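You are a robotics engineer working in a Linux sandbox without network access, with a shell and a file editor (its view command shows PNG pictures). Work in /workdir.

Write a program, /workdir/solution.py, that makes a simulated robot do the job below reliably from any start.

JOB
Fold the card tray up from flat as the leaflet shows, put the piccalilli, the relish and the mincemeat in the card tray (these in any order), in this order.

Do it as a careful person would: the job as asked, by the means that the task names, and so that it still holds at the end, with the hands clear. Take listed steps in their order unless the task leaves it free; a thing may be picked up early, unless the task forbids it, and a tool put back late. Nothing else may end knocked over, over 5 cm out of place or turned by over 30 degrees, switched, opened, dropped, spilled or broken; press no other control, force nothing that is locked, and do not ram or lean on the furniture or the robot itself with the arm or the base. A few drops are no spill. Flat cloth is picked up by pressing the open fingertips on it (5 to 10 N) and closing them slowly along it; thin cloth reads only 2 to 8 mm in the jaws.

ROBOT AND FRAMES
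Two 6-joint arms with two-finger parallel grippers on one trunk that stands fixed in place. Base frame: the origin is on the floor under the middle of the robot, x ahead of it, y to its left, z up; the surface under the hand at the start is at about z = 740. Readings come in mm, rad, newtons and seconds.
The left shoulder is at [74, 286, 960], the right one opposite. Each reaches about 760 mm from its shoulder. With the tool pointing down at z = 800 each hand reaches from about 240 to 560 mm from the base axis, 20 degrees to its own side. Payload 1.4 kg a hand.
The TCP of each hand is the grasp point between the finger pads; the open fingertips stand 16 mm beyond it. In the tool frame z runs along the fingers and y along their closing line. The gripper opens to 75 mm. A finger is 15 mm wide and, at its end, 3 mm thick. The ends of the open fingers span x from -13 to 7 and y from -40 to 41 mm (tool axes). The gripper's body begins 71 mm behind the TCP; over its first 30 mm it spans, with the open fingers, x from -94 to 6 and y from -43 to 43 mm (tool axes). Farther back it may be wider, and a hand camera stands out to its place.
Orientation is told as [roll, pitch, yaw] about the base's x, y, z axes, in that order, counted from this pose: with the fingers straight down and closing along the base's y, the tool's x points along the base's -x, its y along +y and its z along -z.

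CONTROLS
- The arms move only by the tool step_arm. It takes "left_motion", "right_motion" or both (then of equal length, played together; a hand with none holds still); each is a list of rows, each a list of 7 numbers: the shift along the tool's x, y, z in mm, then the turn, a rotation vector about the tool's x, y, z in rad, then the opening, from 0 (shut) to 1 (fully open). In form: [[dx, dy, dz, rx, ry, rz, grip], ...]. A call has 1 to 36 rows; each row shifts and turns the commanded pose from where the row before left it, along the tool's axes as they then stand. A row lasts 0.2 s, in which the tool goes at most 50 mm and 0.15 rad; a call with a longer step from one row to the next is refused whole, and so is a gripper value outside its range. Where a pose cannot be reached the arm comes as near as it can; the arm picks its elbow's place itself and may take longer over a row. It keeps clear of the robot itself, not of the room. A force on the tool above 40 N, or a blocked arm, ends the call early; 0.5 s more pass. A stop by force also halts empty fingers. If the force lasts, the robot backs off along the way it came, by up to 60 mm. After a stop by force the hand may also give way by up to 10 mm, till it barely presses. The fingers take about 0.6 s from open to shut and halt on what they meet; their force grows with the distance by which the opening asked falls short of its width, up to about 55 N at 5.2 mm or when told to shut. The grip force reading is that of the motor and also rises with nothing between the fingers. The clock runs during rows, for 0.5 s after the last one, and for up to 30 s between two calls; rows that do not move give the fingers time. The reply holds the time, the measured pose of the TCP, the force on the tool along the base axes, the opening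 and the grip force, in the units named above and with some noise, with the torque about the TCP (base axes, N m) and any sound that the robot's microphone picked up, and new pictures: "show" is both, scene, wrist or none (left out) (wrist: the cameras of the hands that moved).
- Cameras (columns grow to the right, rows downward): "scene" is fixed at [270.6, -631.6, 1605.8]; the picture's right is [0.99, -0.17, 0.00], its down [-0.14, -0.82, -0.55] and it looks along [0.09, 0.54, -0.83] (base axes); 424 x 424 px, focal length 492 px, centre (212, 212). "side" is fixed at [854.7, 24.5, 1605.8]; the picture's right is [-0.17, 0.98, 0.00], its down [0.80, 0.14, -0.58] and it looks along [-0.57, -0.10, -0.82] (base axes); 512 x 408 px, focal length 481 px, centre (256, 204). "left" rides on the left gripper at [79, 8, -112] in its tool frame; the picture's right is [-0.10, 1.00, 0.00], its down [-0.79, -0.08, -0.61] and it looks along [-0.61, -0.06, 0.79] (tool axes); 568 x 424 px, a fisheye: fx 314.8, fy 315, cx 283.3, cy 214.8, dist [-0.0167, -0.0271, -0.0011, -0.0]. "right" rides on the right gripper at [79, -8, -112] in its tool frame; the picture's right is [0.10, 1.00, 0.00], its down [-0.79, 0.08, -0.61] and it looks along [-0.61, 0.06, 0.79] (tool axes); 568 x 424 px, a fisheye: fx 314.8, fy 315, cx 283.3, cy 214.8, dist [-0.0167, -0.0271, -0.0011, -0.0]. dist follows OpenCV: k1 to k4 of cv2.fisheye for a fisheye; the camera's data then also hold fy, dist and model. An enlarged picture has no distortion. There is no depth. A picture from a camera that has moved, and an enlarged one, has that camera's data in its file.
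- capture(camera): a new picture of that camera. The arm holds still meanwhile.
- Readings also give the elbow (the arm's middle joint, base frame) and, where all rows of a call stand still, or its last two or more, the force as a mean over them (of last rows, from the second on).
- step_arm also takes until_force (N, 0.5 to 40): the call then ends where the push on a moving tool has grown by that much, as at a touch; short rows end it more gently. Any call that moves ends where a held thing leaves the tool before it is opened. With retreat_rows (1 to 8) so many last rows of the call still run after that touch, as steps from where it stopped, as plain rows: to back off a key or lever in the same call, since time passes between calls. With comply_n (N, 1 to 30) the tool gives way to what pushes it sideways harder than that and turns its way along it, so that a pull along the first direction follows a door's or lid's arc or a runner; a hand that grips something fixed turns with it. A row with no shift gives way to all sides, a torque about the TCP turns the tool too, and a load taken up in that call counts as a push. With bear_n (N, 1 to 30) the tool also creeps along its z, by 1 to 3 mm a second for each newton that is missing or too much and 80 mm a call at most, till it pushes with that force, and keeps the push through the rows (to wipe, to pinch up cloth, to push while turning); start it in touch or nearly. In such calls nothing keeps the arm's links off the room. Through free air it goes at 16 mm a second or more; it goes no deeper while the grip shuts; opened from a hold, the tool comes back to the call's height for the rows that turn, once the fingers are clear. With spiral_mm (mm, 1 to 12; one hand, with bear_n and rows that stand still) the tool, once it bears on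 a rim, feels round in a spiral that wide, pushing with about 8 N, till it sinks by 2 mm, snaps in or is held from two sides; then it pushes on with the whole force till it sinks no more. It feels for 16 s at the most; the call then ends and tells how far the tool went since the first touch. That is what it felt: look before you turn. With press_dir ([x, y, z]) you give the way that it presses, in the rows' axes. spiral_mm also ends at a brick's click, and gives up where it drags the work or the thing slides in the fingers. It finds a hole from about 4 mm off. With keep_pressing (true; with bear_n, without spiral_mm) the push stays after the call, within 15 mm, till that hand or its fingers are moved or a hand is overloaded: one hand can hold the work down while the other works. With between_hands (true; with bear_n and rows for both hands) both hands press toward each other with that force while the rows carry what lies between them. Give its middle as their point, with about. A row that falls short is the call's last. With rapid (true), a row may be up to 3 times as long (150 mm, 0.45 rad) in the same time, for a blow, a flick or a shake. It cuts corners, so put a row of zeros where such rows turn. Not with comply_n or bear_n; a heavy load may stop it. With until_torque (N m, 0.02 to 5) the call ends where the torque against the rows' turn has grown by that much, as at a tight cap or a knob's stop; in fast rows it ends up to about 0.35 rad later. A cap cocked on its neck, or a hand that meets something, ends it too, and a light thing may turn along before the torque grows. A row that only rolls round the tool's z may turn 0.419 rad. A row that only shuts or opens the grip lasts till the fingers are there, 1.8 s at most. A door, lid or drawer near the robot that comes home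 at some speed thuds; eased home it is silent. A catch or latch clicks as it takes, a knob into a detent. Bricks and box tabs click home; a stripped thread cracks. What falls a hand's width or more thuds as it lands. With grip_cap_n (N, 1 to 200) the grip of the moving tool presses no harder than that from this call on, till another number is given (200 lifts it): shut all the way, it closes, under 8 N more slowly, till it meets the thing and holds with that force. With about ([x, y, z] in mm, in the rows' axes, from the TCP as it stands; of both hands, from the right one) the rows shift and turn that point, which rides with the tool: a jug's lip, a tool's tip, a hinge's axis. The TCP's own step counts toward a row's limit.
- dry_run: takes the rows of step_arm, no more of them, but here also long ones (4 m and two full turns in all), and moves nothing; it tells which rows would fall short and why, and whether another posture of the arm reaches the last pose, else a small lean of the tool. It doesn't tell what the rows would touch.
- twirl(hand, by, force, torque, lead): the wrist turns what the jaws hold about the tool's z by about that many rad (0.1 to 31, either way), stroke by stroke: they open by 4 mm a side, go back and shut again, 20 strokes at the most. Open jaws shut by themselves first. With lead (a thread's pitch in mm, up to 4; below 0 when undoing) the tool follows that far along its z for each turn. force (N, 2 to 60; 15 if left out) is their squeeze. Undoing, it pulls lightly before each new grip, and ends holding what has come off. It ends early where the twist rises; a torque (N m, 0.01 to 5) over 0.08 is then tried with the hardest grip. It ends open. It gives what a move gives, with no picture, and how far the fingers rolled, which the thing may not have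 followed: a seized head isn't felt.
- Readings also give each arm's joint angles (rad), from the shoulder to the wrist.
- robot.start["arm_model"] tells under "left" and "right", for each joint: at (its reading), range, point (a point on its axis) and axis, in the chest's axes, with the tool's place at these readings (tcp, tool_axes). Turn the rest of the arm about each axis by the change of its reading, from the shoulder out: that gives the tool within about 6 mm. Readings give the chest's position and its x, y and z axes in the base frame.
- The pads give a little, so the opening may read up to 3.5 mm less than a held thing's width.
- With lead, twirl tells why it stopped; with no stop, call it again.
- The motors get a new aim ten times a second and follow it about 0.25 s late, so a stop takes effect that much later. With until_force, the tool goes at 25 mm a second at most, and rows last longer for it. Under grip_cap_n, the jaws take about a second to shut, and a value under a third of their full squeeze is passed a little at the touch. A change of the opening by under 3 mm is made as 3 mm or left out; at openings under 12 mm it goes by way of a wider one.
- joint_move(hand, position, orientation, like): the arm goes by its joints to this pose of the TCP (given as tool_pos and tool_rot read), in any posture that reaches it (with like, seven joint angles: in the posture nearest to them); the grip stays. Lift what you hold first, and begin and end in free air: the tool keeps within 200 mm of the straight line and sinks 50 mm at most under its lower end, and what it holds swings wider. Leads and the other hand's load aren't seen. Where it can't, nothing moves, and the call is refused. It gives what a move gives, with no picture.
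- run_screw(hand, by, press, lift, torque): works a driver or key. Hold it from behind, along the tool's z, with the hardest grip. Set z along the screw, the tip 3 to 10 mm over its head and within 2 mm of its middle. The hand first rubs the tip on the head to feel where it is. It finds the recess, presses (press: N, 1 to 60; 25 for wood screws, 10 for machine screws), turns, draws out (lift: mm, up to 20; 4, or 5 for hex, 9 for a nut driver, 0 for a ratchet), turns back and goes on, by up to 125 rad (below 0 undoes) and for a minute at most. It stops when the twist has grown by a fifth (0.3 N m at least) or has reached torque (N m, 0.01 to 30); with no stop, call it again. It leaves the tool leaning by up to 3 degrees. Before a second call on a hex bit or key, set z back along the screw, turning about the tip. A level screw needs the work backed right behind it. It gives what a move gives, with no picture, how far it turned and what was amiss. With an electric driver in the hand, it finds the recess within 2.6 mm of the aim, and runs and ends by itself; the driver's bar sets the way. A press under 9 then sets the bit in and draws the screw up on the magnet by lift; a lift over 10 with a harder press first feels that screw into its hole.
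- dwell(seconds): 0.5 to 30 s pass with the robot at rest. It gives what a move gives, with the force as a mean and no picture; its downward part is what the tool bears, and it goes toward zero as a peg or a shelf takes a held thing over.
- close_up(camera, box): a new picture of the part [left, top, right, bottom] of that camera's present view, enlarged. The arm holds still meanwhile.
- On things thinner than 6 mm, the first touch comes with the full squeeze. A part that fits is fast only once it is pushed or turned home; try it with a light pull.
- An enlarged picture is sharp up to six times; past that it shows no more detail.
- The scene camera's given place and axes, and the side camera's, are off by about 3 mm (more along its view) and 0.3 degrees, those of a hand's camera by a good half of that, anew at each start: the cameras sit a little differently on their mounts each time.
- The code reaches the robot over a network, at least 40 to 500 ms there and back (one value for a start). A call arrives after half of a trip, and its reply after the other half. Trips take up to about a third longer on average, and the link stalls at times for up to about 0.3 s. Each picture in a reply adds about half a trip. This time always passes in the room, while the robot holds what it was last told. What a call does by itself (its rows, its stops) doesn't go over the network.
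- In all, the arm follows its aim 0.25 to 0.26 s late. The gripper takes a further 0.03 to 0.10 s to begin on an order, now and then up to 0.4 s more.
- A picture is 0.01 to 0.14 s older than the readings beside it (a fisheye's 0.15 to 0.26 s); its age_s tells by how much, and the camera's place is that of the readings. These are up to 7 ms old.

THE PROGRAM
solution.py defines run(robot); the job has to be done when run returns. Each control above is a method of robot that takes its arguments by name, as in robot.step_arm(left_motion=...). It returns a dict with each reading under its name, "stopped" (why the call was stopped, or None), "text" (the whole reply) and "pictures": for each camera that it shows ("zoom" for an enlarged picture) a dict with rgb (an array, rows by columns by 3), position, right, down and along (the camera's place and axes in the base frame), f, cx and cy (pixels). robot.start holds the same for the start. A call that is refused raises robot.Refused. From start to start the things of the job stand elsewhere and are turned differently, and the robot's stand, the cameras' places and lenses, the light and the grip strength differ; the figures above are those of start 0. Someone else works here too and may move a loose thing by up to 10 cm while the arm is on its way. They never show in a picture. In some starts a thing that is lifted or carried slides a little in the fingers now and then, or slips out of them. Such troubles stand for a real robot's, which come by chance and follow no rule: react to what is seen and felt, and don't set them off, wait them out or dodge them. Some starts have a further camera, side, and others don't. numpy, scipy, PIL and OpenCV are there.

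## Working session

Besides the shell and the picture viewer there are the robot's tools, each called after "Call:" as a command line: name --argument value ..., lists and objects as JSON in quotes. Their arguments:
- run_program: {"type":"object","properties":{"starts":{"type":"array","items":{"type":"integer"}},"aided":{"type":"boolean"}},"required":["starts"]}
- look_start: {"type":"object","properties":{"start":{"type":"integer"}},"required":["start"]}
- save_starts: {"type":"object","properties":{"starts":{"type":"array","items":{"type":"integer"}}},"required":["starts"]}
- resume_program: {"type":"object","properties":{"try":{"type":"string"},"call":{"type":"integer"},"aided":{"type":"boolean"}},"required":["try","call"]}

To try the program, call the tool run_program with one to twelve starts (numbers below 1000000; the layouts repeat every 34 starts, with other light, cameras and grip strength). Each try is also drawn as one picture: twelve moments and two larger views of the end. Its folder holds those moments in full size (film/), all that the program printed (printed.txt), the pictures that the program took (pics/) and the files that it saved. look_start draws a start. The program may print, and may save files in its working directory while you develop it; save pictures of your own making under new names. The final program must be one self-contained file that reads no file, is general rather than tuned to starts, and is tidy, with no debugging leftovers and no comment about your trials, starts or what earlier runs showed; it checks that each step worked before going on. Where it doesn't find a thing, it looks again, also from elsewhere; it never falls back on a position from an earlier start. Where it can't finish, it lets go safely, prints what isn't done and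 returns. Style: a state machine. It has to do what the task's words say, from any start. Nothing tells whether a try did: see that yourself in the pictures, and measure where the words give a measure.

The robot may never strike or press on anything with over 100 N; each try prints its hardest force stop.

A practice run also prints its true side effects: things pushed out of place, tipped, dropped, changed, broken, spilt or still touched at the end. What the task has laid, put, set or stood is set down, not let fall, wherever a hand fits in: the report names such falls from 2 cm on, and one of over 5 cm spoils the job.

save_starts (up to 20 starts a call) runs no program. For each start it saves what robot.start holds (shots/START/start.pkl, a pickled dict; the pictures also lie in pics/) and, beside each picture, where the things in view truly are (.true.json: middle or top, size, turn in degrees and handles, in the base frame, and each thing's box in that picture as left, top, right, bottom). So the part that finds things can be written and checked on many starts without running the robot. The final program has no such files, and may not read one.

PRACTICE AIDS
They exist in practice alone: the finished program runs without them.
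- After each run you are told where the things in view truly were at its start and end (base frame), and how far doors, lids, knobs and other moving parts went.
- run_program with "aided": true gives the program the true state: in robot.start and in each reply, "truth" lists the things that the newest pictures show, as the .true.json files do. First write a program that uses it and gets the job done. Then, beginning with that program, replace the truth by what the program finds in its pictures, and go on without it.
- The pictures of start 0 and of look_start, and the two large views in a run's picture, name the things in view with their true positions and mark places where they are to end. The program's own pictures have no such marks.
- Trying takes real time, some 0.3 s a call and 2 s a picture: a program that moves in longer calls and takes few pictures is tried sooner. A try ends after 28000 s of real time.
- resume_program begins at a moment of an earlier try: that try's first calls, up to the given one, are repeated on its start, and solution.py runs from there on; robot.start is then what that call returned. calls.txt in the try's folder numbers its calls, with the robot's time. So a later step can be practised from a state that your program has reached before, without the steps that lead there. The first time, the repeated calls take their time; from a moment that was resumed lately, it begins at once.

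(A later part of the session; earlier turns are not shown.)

```bash
cd /workdir; cat src/90_job.py
```

```text
# --------------------------------------------------------------------------- job

JARS = 3
SLOT = 62.0                     # from the tray's middle to the outer jars
MAX_TRIES = 8                   # of one step

# Poses to look from: x, y (toward the hand's own side) and z of the fingertips, heading and lean.
SURVEY_POSES = ((330, 160, 200, 0, 8), (340, 400, 200, 0, 8), (400, 330, 190, -90, 0),
                (400, 170, 170, -60, 0), (330, 200, 180, 30, 20))
SECOND_SURVEY_POSES = ((420, 250, 240, 0, 20), (380, 430, 200, 45, 10), (440, 300, 200, -70, 10),
                       (300, 300, 180, -100, 0), (400, 150, 160, 0, 0))
TRAY_POSES = ((-25, 140, 165, 0, 0), (0, 150, 180, -90, 0))
CALIBRATION_POSES = TRAY_POSES + ((-40, 150, 110, -120, 0), (10, 150, 110, -50, 25), (40, 160, 110, -20, -15),
                                  (40, 120, 120, 50, 0))


class Job:
    """The state machine.  Each state does its work and returns the next state with its arguments."""

    def __init__(self, robot):
        self.arms = Arms(robot)
        self.tray = self.home = None
        self.jars = []                          # x and y of each jar, in the base frame
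        self.jars_in_doubt = False
        self.held = None                        # number and grip of the jar in a hand
        self.batches = []                       # sightings of the flat blank
        self.tuned = False
        self.just_moved = False                 # the last step brought the tray to its working place
        self.locked = set()                     # ends whose tabs are home
        self.tries = collections.Counter()

    def run(self):
        state = (self.survey,)
        while state:
            try:
                state = state[0](*state[1:])
            except Trouble as trouble:
                print(f"{state[0].__name__}: {trouble}")
                state = (self.recover,) if self.allowed(self.recover, limit=20) else None
        self.report()

    def allowed(self, *step, limit=MAX_TRIES):
        """Count a try of a step; False once it has been tried too often."""
        self.tries[step] += 1
        return self.tries[step] <= limit

    # ---- looking

    def views_from(self, frame, poses):
        """Pictures of both hands from these poses, or from nearer the robot where there is no room."""
        def viewpoint(sign, x, y, z, heading, lean):
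            ways = [Way((x - back, sign * y, z), leaned(sign * heading, lean), FULL) for back in range(0, 101, 20)]
            return self.arms.roomiest(ways, lambda way: {sign: [way]})

        self.arms.frame, views = frame, []
        for pose in poses:
            self.arms.move({sign: [viewpoint(sign, *pose), wait()] for sign in SIGNS})
            if not views:
                self.arms.anchor()
            views += [self.arms.picture(sign) for sign in SIGNS]
        return views

    def calibrate(self, views, frame, sightings):
        """Add views of the flat blank to the arms' calibration."""
        for _ in range(2):
            frame = calibrate(self.arms.calibration, self.batches + [(frame, sightings)])[-1]
            sightings = [seen for view in views if (seen := sight_blank(view, frame))]
        self.batches.append((frame, sightings))
        self.tray = self.tray.at(calibrate(self.arms.calibration, self.batches)[-1])
        self.arms.recalibrated()

    def see_jars(self, views):
        self.jars = find_jars(views, np.arange(170, 780, 1.5), np.arange(-620, 620, 1.5))[:JARS]

    def check_jars(self, views):
        """Measure the jars in the tray anew; doubt the rest if one shows in the way or is gone from the tray."""
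        x, y = self.home.x, self.home.y
        seen = find_jars(views, np.arange(x - 200, x + 200, 1.5), np.arange(y - 420, y + 420, 1.5))
        missing = set(self.loaded())
        for jar in seen:
            number = next((k for k, known in enumerate(self.jars) if norm(jar - known) < 22), None)
            if number in missing:
                missing.remove(number)
                self.jars[number] = jar
            elif number is None and in_the_way(jar, self.tray.frame, self.home)[0]:
                self.jars_in_doubt |= self.arms.surroundings.support(jar)[0] > 0
        self.jars_in_doubt |= bool(missing)

    def survey(self):
        """Find the blank, the jars and the free room on the table."""
        views = []
        for poses in (SURVEY_POSES, SECOND_SURVEY_POSES):
            views += self.views_from(Frame(), poses)
            frame, sightings = find_blank(views)
            if all(sum(seen.view.calibration.sign == s for seen in sightings) >= 2 for s in SIGNS):
                self.tray, self.batches = Tray.flat(frame), []
                self.calibrate(views, frame, sightings)
                self.see_jars(views)
                if len(self.jars) == JARS:
                    break
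        if self.tray is None:
            return (self.survey,) if self.allowed(self.survey, limit=1) else None
        self.arms.surroundings = Room(views, self.tray.frame, self.jars)
        self.home = choose_home(self.arms)
        return (self.decide,)

    def seek_jars(self):
        """Look the whole table over for the jars."""
        views = []
        for poses in (SURVEY_POSES, SECOND_SURVEY_POSES):
            views += self.views_from(Frame(), poses)
            self.see_jars(views)
            if len(self.jars) == JARS:
                break
        self.jars_in_doubt = False
        return (self.look,)

    def fixed_hinges(self):
        """The hinges that a locked end holds."""
        return [k for end in self.locked for k in CHAIN[end] + [EAR[end, 1], EAR[end, -1], *WALL.values()]]

    def look(self):
        """Measure the tray from above its working place, or from elsewhere if it is not seen well."""
        views = []
        over = replace(self.home, y=np.clip(self.tray.frame.y, -80, 110))
        for frame, poses in ((over, TRAY_POSES), (Frame(), SURVEY_POSES)):
            views += self.views_from(frame, poses)
            tray, share = fit_tray(views, self.tray, self.fixed_hinges())
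            if share > 0.85 - 0.12 * (JARS if self.jars_in_doubt and self.locked else len(self.loaded())):
                self.tray = tray
                self.check_jars(views)
                return (self.decide,)
        raise Trouble("the tray is not seen as it should be")

    def tune(self):
        """Calibrate the arms where they will fold, and feel for the height of the fingertips."""
        views = self.views_from(self.home, CALIBRATION_POSES)
        frame = fit_tray(views[:4], self.tray)[0].frame
        self.calibrate(views, frame, [seen for view in views if (seen := sight_blank(view, frame))])
        arms = self.arms
        arms.frame = self.tray.frame
        arms.move({s: [Way((-10, s * 140, 110), DOWN, 0)] for s in SIGNS})
        landed = arms.land({s: Way((-10, s * 140, CARD - 3), DOWN, 0) for s in SIGNS})
        arms.move({s: [Way(landed[s], rows=3, force=(0, 0, -18)), wait()] for s in SIGNS})
        errors = {s: CARD - arms.where(s)[2] for s in SIGNS}
        arms.move({s: [Way(rows=2), Way(landed[s] + vec(0, 0, 110)), above(s)] for s in SIGNS})
        for sign in SIGNS:
            arms.calibration[sign].tip_lift += errors[sign]
        arms.recalibrated()
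        self.tuned = True
        return (self.decide,)

    # ---- deciding

    def place(self, number):
        """Where a jar stands in the tray's frame."""
        return self.tray.frame.from_base((*self.jars[number], TABLE))[:2]

    def loaded(self):
        """The numbers of the jars that stand in the tray."""
        inside = vec(HALF_WIDTH - 15, HALF_LENGTH - 20)
        return [k for k in range(len(self.jars)) if self.locked and (abs(self.place(k)) < inside).all()]

    def loose(self):
        """The numbers of the jars that are not in the tray, the nearest to it first."""
        return sorted(set(range(len(self.jars))) - set(self.loaded()), key=lambda k: norm(self.place(k)))

    def is_astray(self, fold):
        """Whether the tray has to go to its working place before this step."""
        frame = self.tray.frame
        off = max(norm(frame.origin - self.home.origin) / 30, abs(frame.yaw - self.home.yaw) / 6)
        if self.just_moved or not 0.25 < off < 1:
            return off >= 1
        here, there = (room_for(self.arms, tray, [fold]) for tray in (self.tray, self.tray.at(self.home)))
        return here < min(ENOUGH_ROOM, there - 5)

    def next_fold(self):
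        """The next step of folding with its arguments, or None.  Two tries at pressing a wall are enough."""
        needed = folds_needed(self.tray, self.home, [end for end in SIGNS if end not in self.locked])
        return next((fold for fold in needed if fold[0] is not press_wall or self.tries[(self.fold, *fold)] < 2), None)

    def next_step(self):
        if (self.jars_in_doubt or len(self.jars) < JARS) and self.tries[self.seek_jars,] < (8 if self.jars_in_doubt else 2):
            return (self.seek_jars,)
        if len(self.locked) == 2:
            return (self.load, self.loose()[0]) if self.loose() else None
        for number in self.loose():
            if in_the_way(self.jars[number], self.tray.frame, self.home)[0]:
                return self.park, number
        fold = self.next_fold()
        if self.is_astray(fold):
            return (self.fold, shift_tray, self.home) if max(map(self.tray.wall, SIGNS)) > 55 else (self.drag,)
        return (self.fold, *fold) if self.tuned else (self.tune,)

    def decide(self):
        step = self.next_step()
        return step if step and self.allowed(*step) else (self.finish,)

    # ---- folding

    def drag(self):
        Mover(self.arms, self.tray, self.jars).drag(self.home)
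        self.tray, self.just_moved = self.tray.at(self.home), True
        return (self.look,)

    def fold(self, step, *arguments):
        self.arms.frame, self.just_moved = self.tray.frame, step is shift_tray
        self.tray = step(self.arms, self.tray, *arguments)
        if step is press_end and self.arms.clicks * self.tries[(self.fold, step, *arguments)] >= TABS:
            self.locked.add(arguments[0])
            self.tray, self.arms.clicks = self.tray.but(self.fixed_hinges(), 89), 0
        return (self.look,)

    # ---- jars

    def mover_for(self, number):
        return Mover(self.arms, self.tray, self.jars[:number] + self.jars[number + 1:])

    def pick_up(self, mover, number, grip):
        """Take a jar; False if it is not where it was.  The jars are in doubt till it stands again."""
        sign, self.jars_in_doubt = grip[0], True
        self.arms.frame = self.home
        self.arms.move({sign: [Way((0, sign * 220, 160))], -sign: [Way((0, -sign * 300, 180), across(-sign), FULL)]})
        self.arms.frame = Frame()
        seen = mover.hover(self.jars[number], grip)
        if seen is None or norm(seen - self.jars[number]) > 25:
            return False
        self.jars[number] = seen
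        mover.take(seen, grip)
        self.held = number, grip
        return True

    def put_down(self, mover, spot, heading, floor=0.0):
        number, grip = self.held
        mover.set_down(grip, spot, heading, floor)
        self.jars[number], self.held, self.jars_in_doubt = spot, None, False

    def park(self, number):
        """Stand a jar aside, where a hand can later take it from straight above."""
        mover = self.mover_for(number)
        grip, spot, heading = mover.plan_parking(self.jars[number], self.home)
        if not self.pick_up(mover, number, grip):
            return (self.decide,)
        mover.carry(grip, self.jars[number], spot, heading)
        self.put_down(mover, spot, heading)
        return (self.decide,) if any(in_the_way(self.jars, self.tray.frame, self.home)) else (self.look,)

    def free_slots(self):
        """Where along the tray a further jar fits."""
        taken = np.array([self.place(number)[1] for number in self.loaded()])

        def gap(y):
            return abs(y - taken).min(initial=np.inf) - 2 * JAR_RADIUS

        return [y for y in (-SLOT, 0, SLOT) if gap(y) > 6] or [max(np.arange(-SLOT - 6, SLOT + 7), key=gap)]

    def load(self, number):
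        mover, frame = self.mover_for(number), self.tray.frame
        plan = mover.plan_loading(self.jars[number], self.free_slots())
        if plan is None:
            return self.park, number
        grip, spot, heading = plan
        if not self.pick_up(mover, number, grip):
            return (self.decide,)
        mover.carry(grip, self.jars[number], spot, heading, OVER_RIM)
        now = fit_tray([self.arms.picture(-grip[0])], self.tray, self.fixed_hinges())[0].frame
        if norm(now.origin - frame.origin) > 18:
            raise Trouble("the tray has been moved")
        self.put_down(mover, spot, heading, CARD)
        return (self.look,)

    # ---- ending

    def let_go(self):
        """Stop pushing, open the hands a little and draw them back and up, one after the other."""
        arms = self.arms
        arms.frame = Frame()
        for sign in SIGNS:
            arms.attempt({sign: [Way(rows=2), wait(3, min(FULL, arms.width(sign) + 22))]})
        for sign in sorted(SIGNS, key=lambda s: -arms.where(s)[2]):
            here, axes = arms.where(sign), arms.aim[sign].axes
            if here[2] < 130:
                backs = [here - reach * axes[:, 2] for reach in (55, 25, 0)]
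                any(arms.attempt({sign: [Way(back, rows=3), Way((*back[:2], top))]})
                    for top in (140, 90) for back in backs)

    def recover(self):
        if self.held:
            (number, grip), self.held = self.held, None
            mover = self.mover_for(number)
            if mover.holds_jar(grip[0]):
                mover.put_back(grip, self.jars[number])
        self.let_go()
        return (self.look if self.home else self.survey,)

    def finish(self):
        self.arms.frame = self.home
        self.arms.attempt({s: [Way((0, s * 260, 200), opening=FULL)] for s in SIGNS})
        return None

    def report(self):
        undone = []
        if self.tray is None:
            undone.append("the blank was not found")
        elif len(self.locked) < 2:
            undone.append("the tray is not folded and locked")
        if len(self.loaded()) < JARS:
            undone.append(f"{JARS - len(self.loaded())} of the jars are not in the tray")
        print("Not done: " + "; ".join(undone) if undone else "Done: the tray is folded and holds the three jars.")


def run(robot):
    Job(robot).run()
```

```bash
cd /workdir; cat src/40_tray.py src/60_folding.py
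```

```text
# -------------------------------------------------------------------------- tray

CARD = 3.0                                  # thickness; the hinges lie in its middle
HALF_WIDTH, HALF_LENGTH = 56.5, 113.3       # of the base
WALL_HEIGHT, WALL_END = 48.5, 110.0         # of a long wall; the ears hinge on its ends
OUTER, TOP, INNER = 48.0, 6.8, 46.1         # the three panels of an end
TABS = 2                                    # on the edge of each end's last panel
BLANK_WIDTH = HALF_WIDTH + WALL_HEIGHT      # half sizes of the flat blank
BLANK_LENGTH = HALF_LENGTH + OUTER + TOP + INNER
JAR_RADIUS, JAR_HEIGHT, LID_RADIUS, LABEL_RADIUS = 26.0, 70.0, 22.5, 17.0


def box(a0, a1, b0, b1):
    return [(a0, b0), (a1, b0), (a1, b1), (a0, b1)]


def sample_outline(corners, step=5.0):
    """Points along a counter-clockwise outline, and the outward normals there."""
    points, normals = [], []
    for a, b in zip(np.array(corners, float), np.roll(corners, -1, 0)):
        length = norm(b - a)
        along = (b - a) / length
        for t in np.linspace(2.5, length - 2.5, int(length / step)):
            points.append(a + t * along)
            normals.append((along[1], -along[0]))
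    return np.array(points), np.array(normals)


def split_outline(corners, step=30.0):
    """The outline with its long sides split, as a fisheye bends them."""
    sides = zip(np.array(corners, float), np.roll(corners, -1, 0))
    return np.vstack([np.linspace(a, b, int(norm(b - a) / step) + 1, endpoint=False) for a, b in sides])


EAR_SHAPE = [(3.5, 0), (46, 0), (44.5, 27), (30.5, 52), (7.5, 52), (3.5, 48)]
END_SHAPES = [box(-58.3, 58.3, 0, OUTER), box(-54, 54, 0, TOP), [(-54, 0), (54, 0), (51.3, INNER), (-51.3, INNER)]]
SHAPES = ([box(-HALF_WIDTH, HALF_WIDTH, -HALF_LENGTH, HALF_LENGTH)]
          + [box(0, WALL_HEIGHT, -WALL_END, WALL_END), EAR_SHAPE, EAR_SHAPE] * 2 + END_SHAPES * 2)
OUTLINES = [split_outline(shape) for shape in SHAPES]


def edge_samples():
    """Panel, place and normal of points on the panels' edges, leaving out the tabs."""
    rows = []
    for panel, shape in enumerate(SHAPES):
        for point, normal in zip(*sample_outline(shape)):
            if not (shape is END_SHAPES[2] and normal[1] > 0.9 and 18 < abs(point[0]) < 42):
                rows.append([panel, *point, *normal])
    rows = np.array(rows)
    return rows[:, 0].astype(int), rows[:, 1:3], rows[:, 3:5]


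EDGE_PANELS, EDGE_POINTS, EDGE_NORMALS = edge_samples()

# A tray is told by 15 numbers: x, y and yaw of its frame, and its hinges (0 flat, 90 folded).
POSE = [0, 1, 2]
WALL = {1: 3, -1: 4}
EAR = {(1, 1): 5, (1, -1): 6, (-1, 1): 7, (-1, -1): 8}      # by end and side
CHAIN = {1: [9, 10, 11], -1: [12, 13, 14]}                  # outer, top and inner hinge


class Tray:
    def __init__(self, values):
        self.values = np.array(values, float)

    @classmethod
    def flat(cls, frame):
        return cls([frame.x, frame.y, frame.yaw] + [0] * 12)

    @property
    def frame(self):
        return Frame(*self.values[POSE])

    def wall(self, side):
        return self.values[WALL[side]]

    def ear(self, end, side):
        return self.values[EAR[end, side]]

    def outer(self, end):
        return self.values[CHAIN[end][0]]

    def flap(self, end):
        """Angle between the table and the last panel of an end."""
        return self.values[CHAIN[end]].sum()

    def but(self, index, value):
        values = self.values.copy()
        values[index] = value
        return Tray(values)

    def at(self, frame):
        return self.but(POSE, astuple(frame))

    def panels(self):
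        """For each panel: its origin, its two axes and the normal of its inner face."""
        x, y, z = np.eye(3)
        panels = [(z * CARD / 2, x, y, z)]
        for side in SIGNS:
            c, s = cos_sin(self.wall(side))
            hinge, up, inward = vec(side * HALF_WIDTH, 0, CARD / 2), side * c * x + s * z, c * z - side * s * x
            panels.append((hinge, up, y, inward))
            for end in SIGNS:
                c, s = cos_sin(self.ear(end, side))
                panels.append((hinge + end * WALL_END * y, up, end * c * y + s * inward, c * inward - end * s * y))
        for end in SIGNS:
            hinge = vec(0, end * HALF_LENGTH, CARD / 2)
            for length, angle in zip((OUTER, TOP, INNER), np.cumsum(self.values[CHAIN[end]])):
                c, s = cos_sin(angle)
                panels.append((hinge, x, end * c * y + s * z, c * z - end * s * y))
                hinge = hinge + length * panels[-1][2]
        panels = np.array(panels) @ self.frame.axes.T
        panels[:, 0] += self.frame.origin
        return panels

    def faces(self, eye):
        """The panels as they are seen from `eye`: each by the face that looks that way."""
        panels = self.panels()
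        facing = np.sign(((eye - panels[:, 0]) * panels[:, 3]).sum(1))
        panels[:, 0] += facing[:, None] * panels[:, 3] * CARD / 2
        return panels

    def edges(self, eye):
        """The edge samples in the base frame, and their outward normals."""
        faces = self.faces(eye)[EDGE_PANELS]
        span = faces[:, 1:3]
        return (faces[:, 0] + np.einsum("nk,nki->ni", EDGE_POINTS, span),
                np.einsum("nk,nki->ni", EDGE_NORMALS, span))

    def polygons(self, eye):
        return [face[0] + outline @ face[1:3] for face, outline in zip(self.faces(eye), OUTLINES)]


# ----------------------------------------------------------------------- folding
#
# Each step begins and ends with both hands above the tray, and `arms.frame` is the
# tray's frame.  The hand on an end's side works on that end while the other holds
# the tray down.  Card springs back, so every crease is bent well beyond its place.
# A step returns the tray as it should then be.

CARRIER, PINCHER = 1, -1        # one hand tips the blank up by a flap, the other takes a long wall
ASIDE = Way((0, CARRIER * 260, 170), DOWN)
ENOUGH_ROOM = 6.0


def above(sign, axes=DOWN, opening=None):
    return Way((0, sign * 220, 140), axes, opening)


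def along_flap(end, angle, twist=0):
    """Tool axes with the fingers in the plane of a panel that rises outward at `angle`."""
    return rot_x(end * (angle - 90)) @ rot_y(twist) @ DOWN


def pad(side, opening, x=0):
    """The tool point at the end of one finger."""
    return vec(x, side * opening / 2, 16)


def at_end(end, y, z, axes, opening, rows=3, tip=None, push=None):
    """A waypoint on the tray's middle line; `y` and the first part of `push` count outward."""
    return Way((0, end * y, z), axes, opening, rows, tip, push and (0, end * push[0], push[1]))


def on_flap(end, angle, opening=0, rows=3, depth=28, outer=0, push=None):
    """The fingertips `depth` down the flap, which stands at `angle` on an outer wall at `outer`."""
    y, z = (vec(HALF_LENGTH, CARD / 2) + (OUTER + TOP / 2) * cos_sin(outer)
            + (INNER + TOP / 2 - depth) * cos_sin(angle))
    return at_end(end, y, z, along_flap(end, angle), opening, rows, push=push)


def check_pinch(arms, sign, what):
    if not 0.8 < arms.width(sign) < 8:
        raise Trouble(f"the pinch missed the {what}")


class Hold:
    """Shut fingertips that press on the card and keep the tray in place."""

    def __init__(self, arms, sign, at, axes, force):
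        self.sign, self.force = sign, force
        arms.move({sign: [Way((*at, 110), axes, 0)]})
        self.spot = arms.land({sign: Way((*at, CARD), axes, 0)})[sign]
        arms.move({sign: [self.brace(0, 2)]})

    def brace(self, push, rows=3):
        """A waypoint that also pushes toward the other hand."""
        return Way(self.spot, rows=rows, force=(0, -self.sign * push, -self.force))

    def release(self):
        return [Way(self.spot, rows=2), Way(self.spot + vec(0, 0, 110)), above(self.sign)]


def pry_flap(arms, tray, end):
    """Lift the flap at an end off the table, by the friction of a pad that pushes on its edge."""
    opening, push = 42, 12

    def work(y, z, tilt, force=None, rows=3):
        return at_end(end, y, z, rot_x(end * tilt) @ DOWN, opening, rows, pad(end, opening, 1), force)

    def hold(outward, down, rows):
        return Way(spot, rows=rows, force=(0, end * outward, -down))

    def arc(angle, rows):
        (c, s), radius = cos_sin(angle), np.interp(angle, (15, 50), (50, 47))
        inward, upward = np.interp(angle, (25, 60), (push, 7)), np.interp(angle, (0, 15, 60), (1, 1.5, 2))
        return work(edge - radius + radius * c, table + radius * s, np.interp(angle, (0, 20, 70), (-6, 8, 0)),
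                    (-inward * c - upward * s, upward * c - inward * s), rows)

    arms.move({end: [at_end(end, 200, 110, DOWN, opening)], -end: [at_end(end, -95, 110, DOWN, 0)]})
    landed = arms.land({end: work(BLANK_LENGTH + 7, 0, -6), -end: at_end(end, -95, CARD, DOWN, 0)})
    spot, (_, y, table) = landed[-end], landed[end]
    arms.move({end: [work(end * y, table, -6, (0, -6), 2), work(BLANK_LENGTH, table, -6, (-push, -6), 5), wait()],
               -end: [hold(0, 20, 2), hold(0.8 * push, 22, 5), wait()]})
    edge = end * arms.where(end)[1]
    if edge < BLANK_LENGTH - 12:
        raise Trouble("the fingertip missed the flap's edge")
    arms.move({end: [arc(a, 3) for a in (7, 15, 25, 35, 45)] + [arc(a, 2) for a in (60, 75, 88)] + [wait()],
               -end: [wait(6), hold(5, 20, 9), hold(2, 20, 6)]})
    arms.move({end: [work(edge - 19, 42, 0), work(edge + 8, 42, 0), work(edge, 110, 0), above(end)],
               -end: [hold(0, 18, 3), wait(3), Way(spot, rows=2), Way(spot + vec(0, 0, 60)), above(-end)]})
    return tray.but(CHAIN[end], (0, 0, 34))


def crease_flap(arms, tray, end):
    """Scoop a slightly raised flap into the jaws and bend it, so that it stays up as a handle."""
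    def scoop(y, z, opening):
        return at_end(end, y, z, along_flap(end, 50), opening, tip=pad(end, opening))

    arms.move({end: [scoop(235, 60, 70), scoop(232, 9, 70), scoop(196, 8, 70), scoop(192, 10, 30),
                     on_flap(end, 50), wait()], -end: [above(-end)]})
    check_pinch(arms, end, "flap")
    arms.move({end: [on_flap(end, a) for a in (70, 90, 112)] + [wait()] + [on_flap(end, a) for a in (90, 62)]
               + [on_flap(end, 62, 36), wait(1), on_flap(end, 62, 36, depth=-30), above(end)]})
    return tray.but(CHAIN[end], (0, 0, 54))


def on_wall(side, angle, hinge=None, opening=0, rows=3, depth=26, below=0, y=-15, **push):
    """The pincher's tips `depth` down a long wall that leaves its hinge (x, z) at `angle`."""
    (x, z), (c, s), out = hinge or (side * HALF_WIDTH, CARD / 2), cos_sin(angle), WALL_HEIGHT - depth
    at = (x + side * (out * c + below * s), y + PINCHER * (out - 18.5) * tan(20), z + out * s - below * c)
    return Way(at, rot_y(side * (90 - angle)) @ rot_x(-20 * PINCHER) @ across(PINCHER), opening, rows, **push)


def raise_wall(arms, tray, side, home):
    """Tip the blank up by a flap, pinch a long wall in the air, lay the blank down at `home` and bend the wall in."""
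    roll, twist, angle = (-52, 0, 78) if side > 0 else (26, -30, 48)
    pivot = vec(-side * (BLANK_WIDTH if tray.wall(-side) < 30 else HALF_WIDTH + 0.5), 0, 0)

    def rolled(point, part):
        return pivot + rot_y(roll * part) @ (point - pivot)

    def handle(depth=28, opening=0, part=0.0, rows=3):
        at = vec(*on_flap(CARRIER, 60, depth=depth).at) + vec((28 - depth) * tan(twist), 0, 0)
        return Way(rolled(at, part) + vec(0, 0, 2 * (part > 0)),
                   rot_y(roll * part) @ along_flap(CARRIER, 60, twist), opening, rows)

    def hinge(part):
        return tuple(rolled(vec(side * HALF_WIDTH, 0, CARD / 2), part)[::2])

    def let_go_of_handle(part):
        return [handle(opening=36, part=part), wait(1), handle(-12, 36, part), ASIDE]

    arms.move({CARRIER: [handle(-30, 36), handle(0, 36), handle(28, 36), handle(rows=4), wait()],
               PINCHER: [above(PINCHER, across(PINCHER), 70)]})
    check_pinch(arms, CARRIER, "flap")
    below = 30 * cos_sin(angle - abs(roll) - tray.wall(side))[1]
    near = on_wall(side, angle, hinge(1), 70, depth=-35, below=below)
    arms.move({CARRIER: [handle(part=k / 4) for k in (1, 2, 3, 4)] + [wait(1)]})
    arms.move({PINCHER: [near, on_wall(side, angle, hinge(1), 70, below=below),
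                         on_wall(side, angle, hinge(1), rows=6), wait()]})
    if not 0.8 < arms.width(PINCHER) < 8:
        arms.move({PINCHER: [wait(3, 70), near, above(PINCHER, across(PINCHER))]})
        arms.move({CARRIER: [handle(part=k / 4) for k in (3, 2, 1, 0)] + let_go_of_handle(0)})
        raise Trouble("the pinch missed the long wall")
    arms.move({CARRIER: let_go_of_handle(1)})
    arms.frame = home
    down = [on_wall(side, angle + (95 - angle) * k / 4, hinge(1 - k / 4), torque=(0, -side * 50 * k, 0))
            for k in (1, 2, 3, 4)]
    over = [on_wall(side, a, rows=4, force=(0, 0, -4), torque=(0, -side * 220, 0)) for a in (115, 134)]
    arms.move({PINCHER: down + over + [wait(), on_wall(side, 110), on_wall(side, 80), wait(3, 30),
                                       on_wall(side, 80, opening=30, depth=-40), above(PINCHER, across(PINCHER))]})
    return tray.at(home).but(WALL[side], 66)


def press_wall(arms, tray, side):
    """With one fingertip on the tray's floor, close the other over a long wall and hold it bent in."""
    def anchored(y, slant, opening, lean, rows=3, push=None, x=0, z=0):
        axes = rot_y(-side * lean) @ rot_x(-PINCHER * slant) @ across(PINCHER)
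        return Way((side * x, y, floor + 4 * cos_sin(lean)[1] + z), axes, opening, rows,
                   pad(-side * PINCHER, opening, 7), push and (-side * push[0], 0, -push[1]))

    def way(*args, **kwargs):
        return anchored(*stance, *args, **kwargs)

    floor, (c, s), (lean_c, lean_s) = CARD, cos_sin(180 - 150), cos_sin(35)
    shut = (CARD / 2 - 1.5 * CARD * c + HALF_WIDTH * s) / (lean_s * c + lean_c * s)
    stance = arms.roomiest(((-15, 10), (-15, 14), (-40, 14), (-40, 18), (-15, 18), (-15, 22), (-40, 22)),
                           lambda option: {PINCHER: [anchored(*option, shut, 35, push=(1, 19))]})
    arms.move({CARRIER: [ASIDE],
               PINCHER: [way(FULL, 3, x=22, z=110), way(FULL, 3, x=22, z=40), way(FULL, 3, x=14, z=16),
                         way(FULL, 3, 2, z=9), way(FULL, 4, z=-9), wait(1)]})
    arms.move({PINCHER: [way(FULL, 6, 2, (0, 16)), way(71, 20, 3, (0, 17)), way(61, 30, 3, (1, 17)),
                         way(46, 35, 4, (1, 17)), wait()]})
    floor += arms.where(PINCHER)[2] - way(46, 35).at[2]
    arms.move({PINCHER: [way(shut, 35, 6, (1, 19)), wait(4)]})
    arms.dwell(12)
    arms.move({PINCHER: [way(46, 35, 3, (0, 17)), way(62, 28, 3, (0, 17)), way(FULL, 12, 3, (0, 17)),
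                         way(FULL, 8, 2, z=4), way(FULL, 5, 2, x=8, z=14), way(FULL, 5, x=14, z=100),
                         above(PINCHER, across(PINCHER))]})
    return tray.but(WALL[side], 83)


def fold_ear(arms, tray, end, side):
    """Pinch an ear from above and turn it in about its hinge."""
    def axis(wall):
        return vec(side * cos_sin(wall)[0], 0, cos_sin(wall)[1])

    def ray(angle, wall):
        return vec(0, end, 0) * cos_sin(angle)[0] + axis(wall + 90) * cos_sin(angle)[1]

    def on_ear(lean, angle, opening=0, rows=2, up=0, turn=None, push=0):
        x, z, wall = side * ray(angle if turn is None else turn, lean), -axis(lean), tray.wall(side)
        at = vec(side * HALF_WIDTH, end * WALL_END, CARD / 2) + 36 * ray(angle, wall) + 24 * axis(wall) - up * z
        return Way(at, np.c_[x, np.cross(z, x), z], opening, rows, force=tuple(push * ray(angle + 90, wall)))

    start = min(tray.ear(end, side), 70) - 3
    first, top = max(28, start), 156 if side > 0 else 168
    lean = arms.roomiest((86, 89, 92, 95, 98, 101), lambda a: {
        end: [on_ear(a, angle, up=up) for angle in (first, 85, top) for up in (0, 60)]}, enough=6)
    arms.move({end: [above(end, DOWN, 46)]})
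    hold = Hold(arms, -end, (-10, -end * 143), DOWN, 14)
    arms.move({end: [on_ear(lean, start, 46, 3, 60, first), on_ear(lean, start, 46, 3, 0, first),
                     on_ear(lean, first, rows=5), wait()]})
    check_pinch(arms, end, "ear")
    arms.move({end: [on_ear(lean, a, push=1.5) for a in np.linspace(first, top, 9)[1:]] + [wait(12)]})
    arms.move({end: [on_ear(lean, a) for a in (140, 120, 100, 88)] + [wait(3, 24), wait(1), on_ear(lean, 88, 24, 3, 60)]})
    arms.move({end: [above(end)], -end: hold.release()})
    return tray.but(EAR[end, side], 86)


def hold_floor(arms, end):
    """The hand that does not work on this end presses on the tray's floor, leaning away."""
    return Hold(arms, -end, (-10, -end * 44), rot_x(25 * end) @ DOWN, 17)


def lift_end(arms, tray, end):
    """Stand an outer end wall up by its flap; it springs about half way back."""
    def pinching(outer, angle, opening=0, rows=3, depth=30, pull=0):
        c, s = cos_sin(outer)
        return on_flap(end, angle, opening, rows, depth, outer, (-pull * s, pull * c))

    arms.move({end: [above(end, DOWN, 36)]})
    hold = hold_floor(arms, end)
    arms.move({end: [pinching(0, 60, 36, depth=-30), pinching(0, 60, 36), pinching(0, 60, rows=4), wait()]})
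    check_pinch(arms, end, "flap")
    lifting = [pinching(*angles, pull=3.5) for angles in ((10, 70), (25, 85), (45, 95), (65, 100), (82, 102))]
    arms.move({end: lifting + [wait(4)], -end: [hold.brace(0, 9), hold.brace(2.5, 6)]})
    arms.move({end: [pinching(60, 100), pinching(42, 95), wait(3, 30), wait(1), pinching(42, 95, 30, depth=-25)],
               -end: [hold.brace(0)]})
    arms.move({end: [above(end)], -end: hold.release()})
    return tray.but(CHAIN[end], (38, 2, 53))


def roll_end(arms, tray, end):
    """Roll an end's flap in over the ears and press it down till its tabs click into their slots.

    One finger pushes the flap up and over while the other backs the outer wall.  The
    first then keeps the flap against the ears, and the hand turns the second onto the top.
    """
    x, wall, wide = -20, HALF_LENGTH + 3.7, 66

    def backing(y, z, lean, opening, inward=0, down=0):
        return Way((x, end * y, z), along_flap(end, 90 - lean), opening, 3, pad(end, opening),
                   (0, -end * inward, -down))

    def hooking(yaw, rise, opening=wide, z=23, down=0, outward=5, y=105.4, rows=3):
        axes, hook = rot_z(-end * yaw) @ along_flap(end, 90 + rise), pad(-end, opening, 7)
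        torque = np.cross(axes @ (pad(end, opening, 1) - hook), (0, 0, -down))
        return Way((x, end * y, z), axes, opening, rows, hook, (0, end * outward, -down), tuple(torque))

    def slowly(ways, rows=2):
        return [step for way in ways for step in (way, wait(rows))]

    arms.move({end: [above(end, DOWN, 47)]})
    hold = hold_floor(arms, end)
    arms.move({end: [backing(215, 95, 45, 47), backing(215, 34, 45, 47), backing(175, 34, 45, 47, 2),
                     backing(142, 34, 45, 47, 3), backing(124, 34, 42, 47, 3, 1), backing(wall, 35, 35, 44, 2.5, 2),
                     wait(1), backing(wall, 36, 18, 38, 2.5, 3), backing(wall, 36, 0, 31, 2.5, 3), wait(1)],
               -end: [wait(12), hold.brace(2, 6)]})
    arms.move({end: slowly([backing(wall, z, 0, opening, 2, 6)
                            for z, opening in ((30, 25), (25, 20), (22, 15), (22, 12))], 1)})
    arms.move({end: [hooking(0, 0, 12), wait(1)], -end: [hold.brace(-4)]})
    arms.move({end: slowly([hooking(0, 2, 40, rows=4), hooking(40, 5, rows=6), hooking(55, 17), hooking(65, 28),
                            hooking(72, 33)])})
    arms.clicks = 0
    for (outward, hardest), part in itertools.product(((5, 22), (7, 24), (8, 26)), (0, 0.45, 0.72, 1)):
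        eased = [] if part else [hooking(82, 33, outward=outward)]
        arms.move({end: slowly(eased + [hooking(82, 25, z=21, down=part * hardest, outward=outward)], 3)})
        if arms.clicks >= TABS:
            break
    arms.move({end: [hooking(82, 25, outward=0)] + [hooking(82, 25, z=z, outward=0, y=95, rows=2) for z in (30, 110)],
               -end: [hold.brace(0)]})
    arms.move({end: [above(end)], -end: hold.release()})
    return tray.but(CHAIN[end], (90, 82, 97) if arms.clicks else (52, 35, 75))


def press_end(arms, tray, end):
    """Press on the middle of a rolled end's top, and harder while a tab has not clicked."""
    def on_top(z, down=0):
        return [at_end(end, HALF_LENGTH - 6, z, across(end), 0, tip=pad(1, 0, 1), push=(0, -down)), wait()]

    top = OUTER + CARD
    arms.move({end: on_top(110) + on_top(top + 7) + on_top(top - 3), -end: [above(-end)]})
    for force in (10, 17, 23, 27, 31):
        if force < 25 or arms.clicks < TABS:
            arms.move({end: on_top(top, force)})
    arms.move({end: on_top(top + 40) + [above(end)]})
    return tray.but(CHAIN[end], (90, 87, 92))


def shift_tray(arms, tray, home):
    """Slide a tray back to `home` by a long wall that stands."""
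    side = max(SIGNS, key=lambda s: tray.wall(s) - 15 * s)
    angle = tray.wall(side) + 5
    arms.frame = home
    arms.move({CARRIER: [ASIDE], PINCHER: [above(PINCHER, across(PINCHER), 40)]})
    arms.frame = tray.frame
    arms.move({PINCHER: [on_wall(side, angle, opening=40, depth=-50), on_wall(side, angle, opening=40),
                         on_wall(side, angle, rows=4), wait()]})
    check_pinch(arms, PINCHER, "long wall")
    arms.frame = home
    arms.move({PINCHER: [on_wall(side, angle, rows=10, depth=24), on_wall(side, angle), wait(3, 30),
                         on_wall(side, angle, opening=30, depth=-50), above(PINCHER, across(PINCHER))]})
    return tray.at(home)


def folds_needed(tray, home, ends=SIGNS):
    """The steps that a tray still needs, in their order, where `ends` are not yet locked."""
    for end in ends:
        if tray.outer(end) < 20 and tray.flap(end) < 15:
            yield pry_flap, end
        if tray.outer(end) < 20 and tray.flap(end) < 45:
            yield crease_flap, end
    for side in (-1, 1):
        if tray.wall(side) < 50:
            yield raise_wall, side, home
        if tray.wall(side) < 77 and all(tray.ear(end, side) < 30 for end in SIGNS):
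            yield press_wall, side
    for end, side in itertools.product(ends, SIGNS):
        if tray.outer(end) < 20 and tray.ear(end, side) < 60:
            yield fold_ear, end, side
    for end in ends:
        if tray.outer(end) < 20:
            yield lift_end, end
        if tray.outer(end) < 75:
            yield roll_end, end
        yield press_end, end


def room_for(arms, tray, steps):
    """The least room in these steps: that of the arms, and that of the tray to the table's edge."""
    rehearsal = Rehearsal(arms, tray.frame)
    pressed = [(x, end * y, 0) for x, y in ((-25, HALF_LENGTH), (0, 230)) for end in SIGNS]
    rehearsal.least = arms.surroundings.support(tray.frame.to_base(pressed)).min() - 20
    for step, *arguments in steps:
        tray = step(rehearsal, tray, *arguments)
    return rehearsal.least


def choose_home(arms):
    """Where to fold: as near the arms' best place as the table's edge and what stands behind allow."""
    def detour(frame):
        return abs(frame.x - 392) + 0.3 * abs(frame.y + 10) + 4 * abs(frame.yaw + 11)

    frames = itertools.starmap(Frame, itertools.product(range(344, 417, 12), (-80, -45, -10, 25), (-14, -11, -8)))
    best, lowest = None, np.inf
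    for frame in sorted(frames, key=detour):
        if detour(frame) < lowest:
            blank = Tray.flat(frame)
            cost = detour(frame) + 5 * max(0, ENOUGH_ROOM - room_for(arms, blank, folds_needed(blank, frame)))
            if cost < lowest:
                best, lowest = frame, cost
    return best
```

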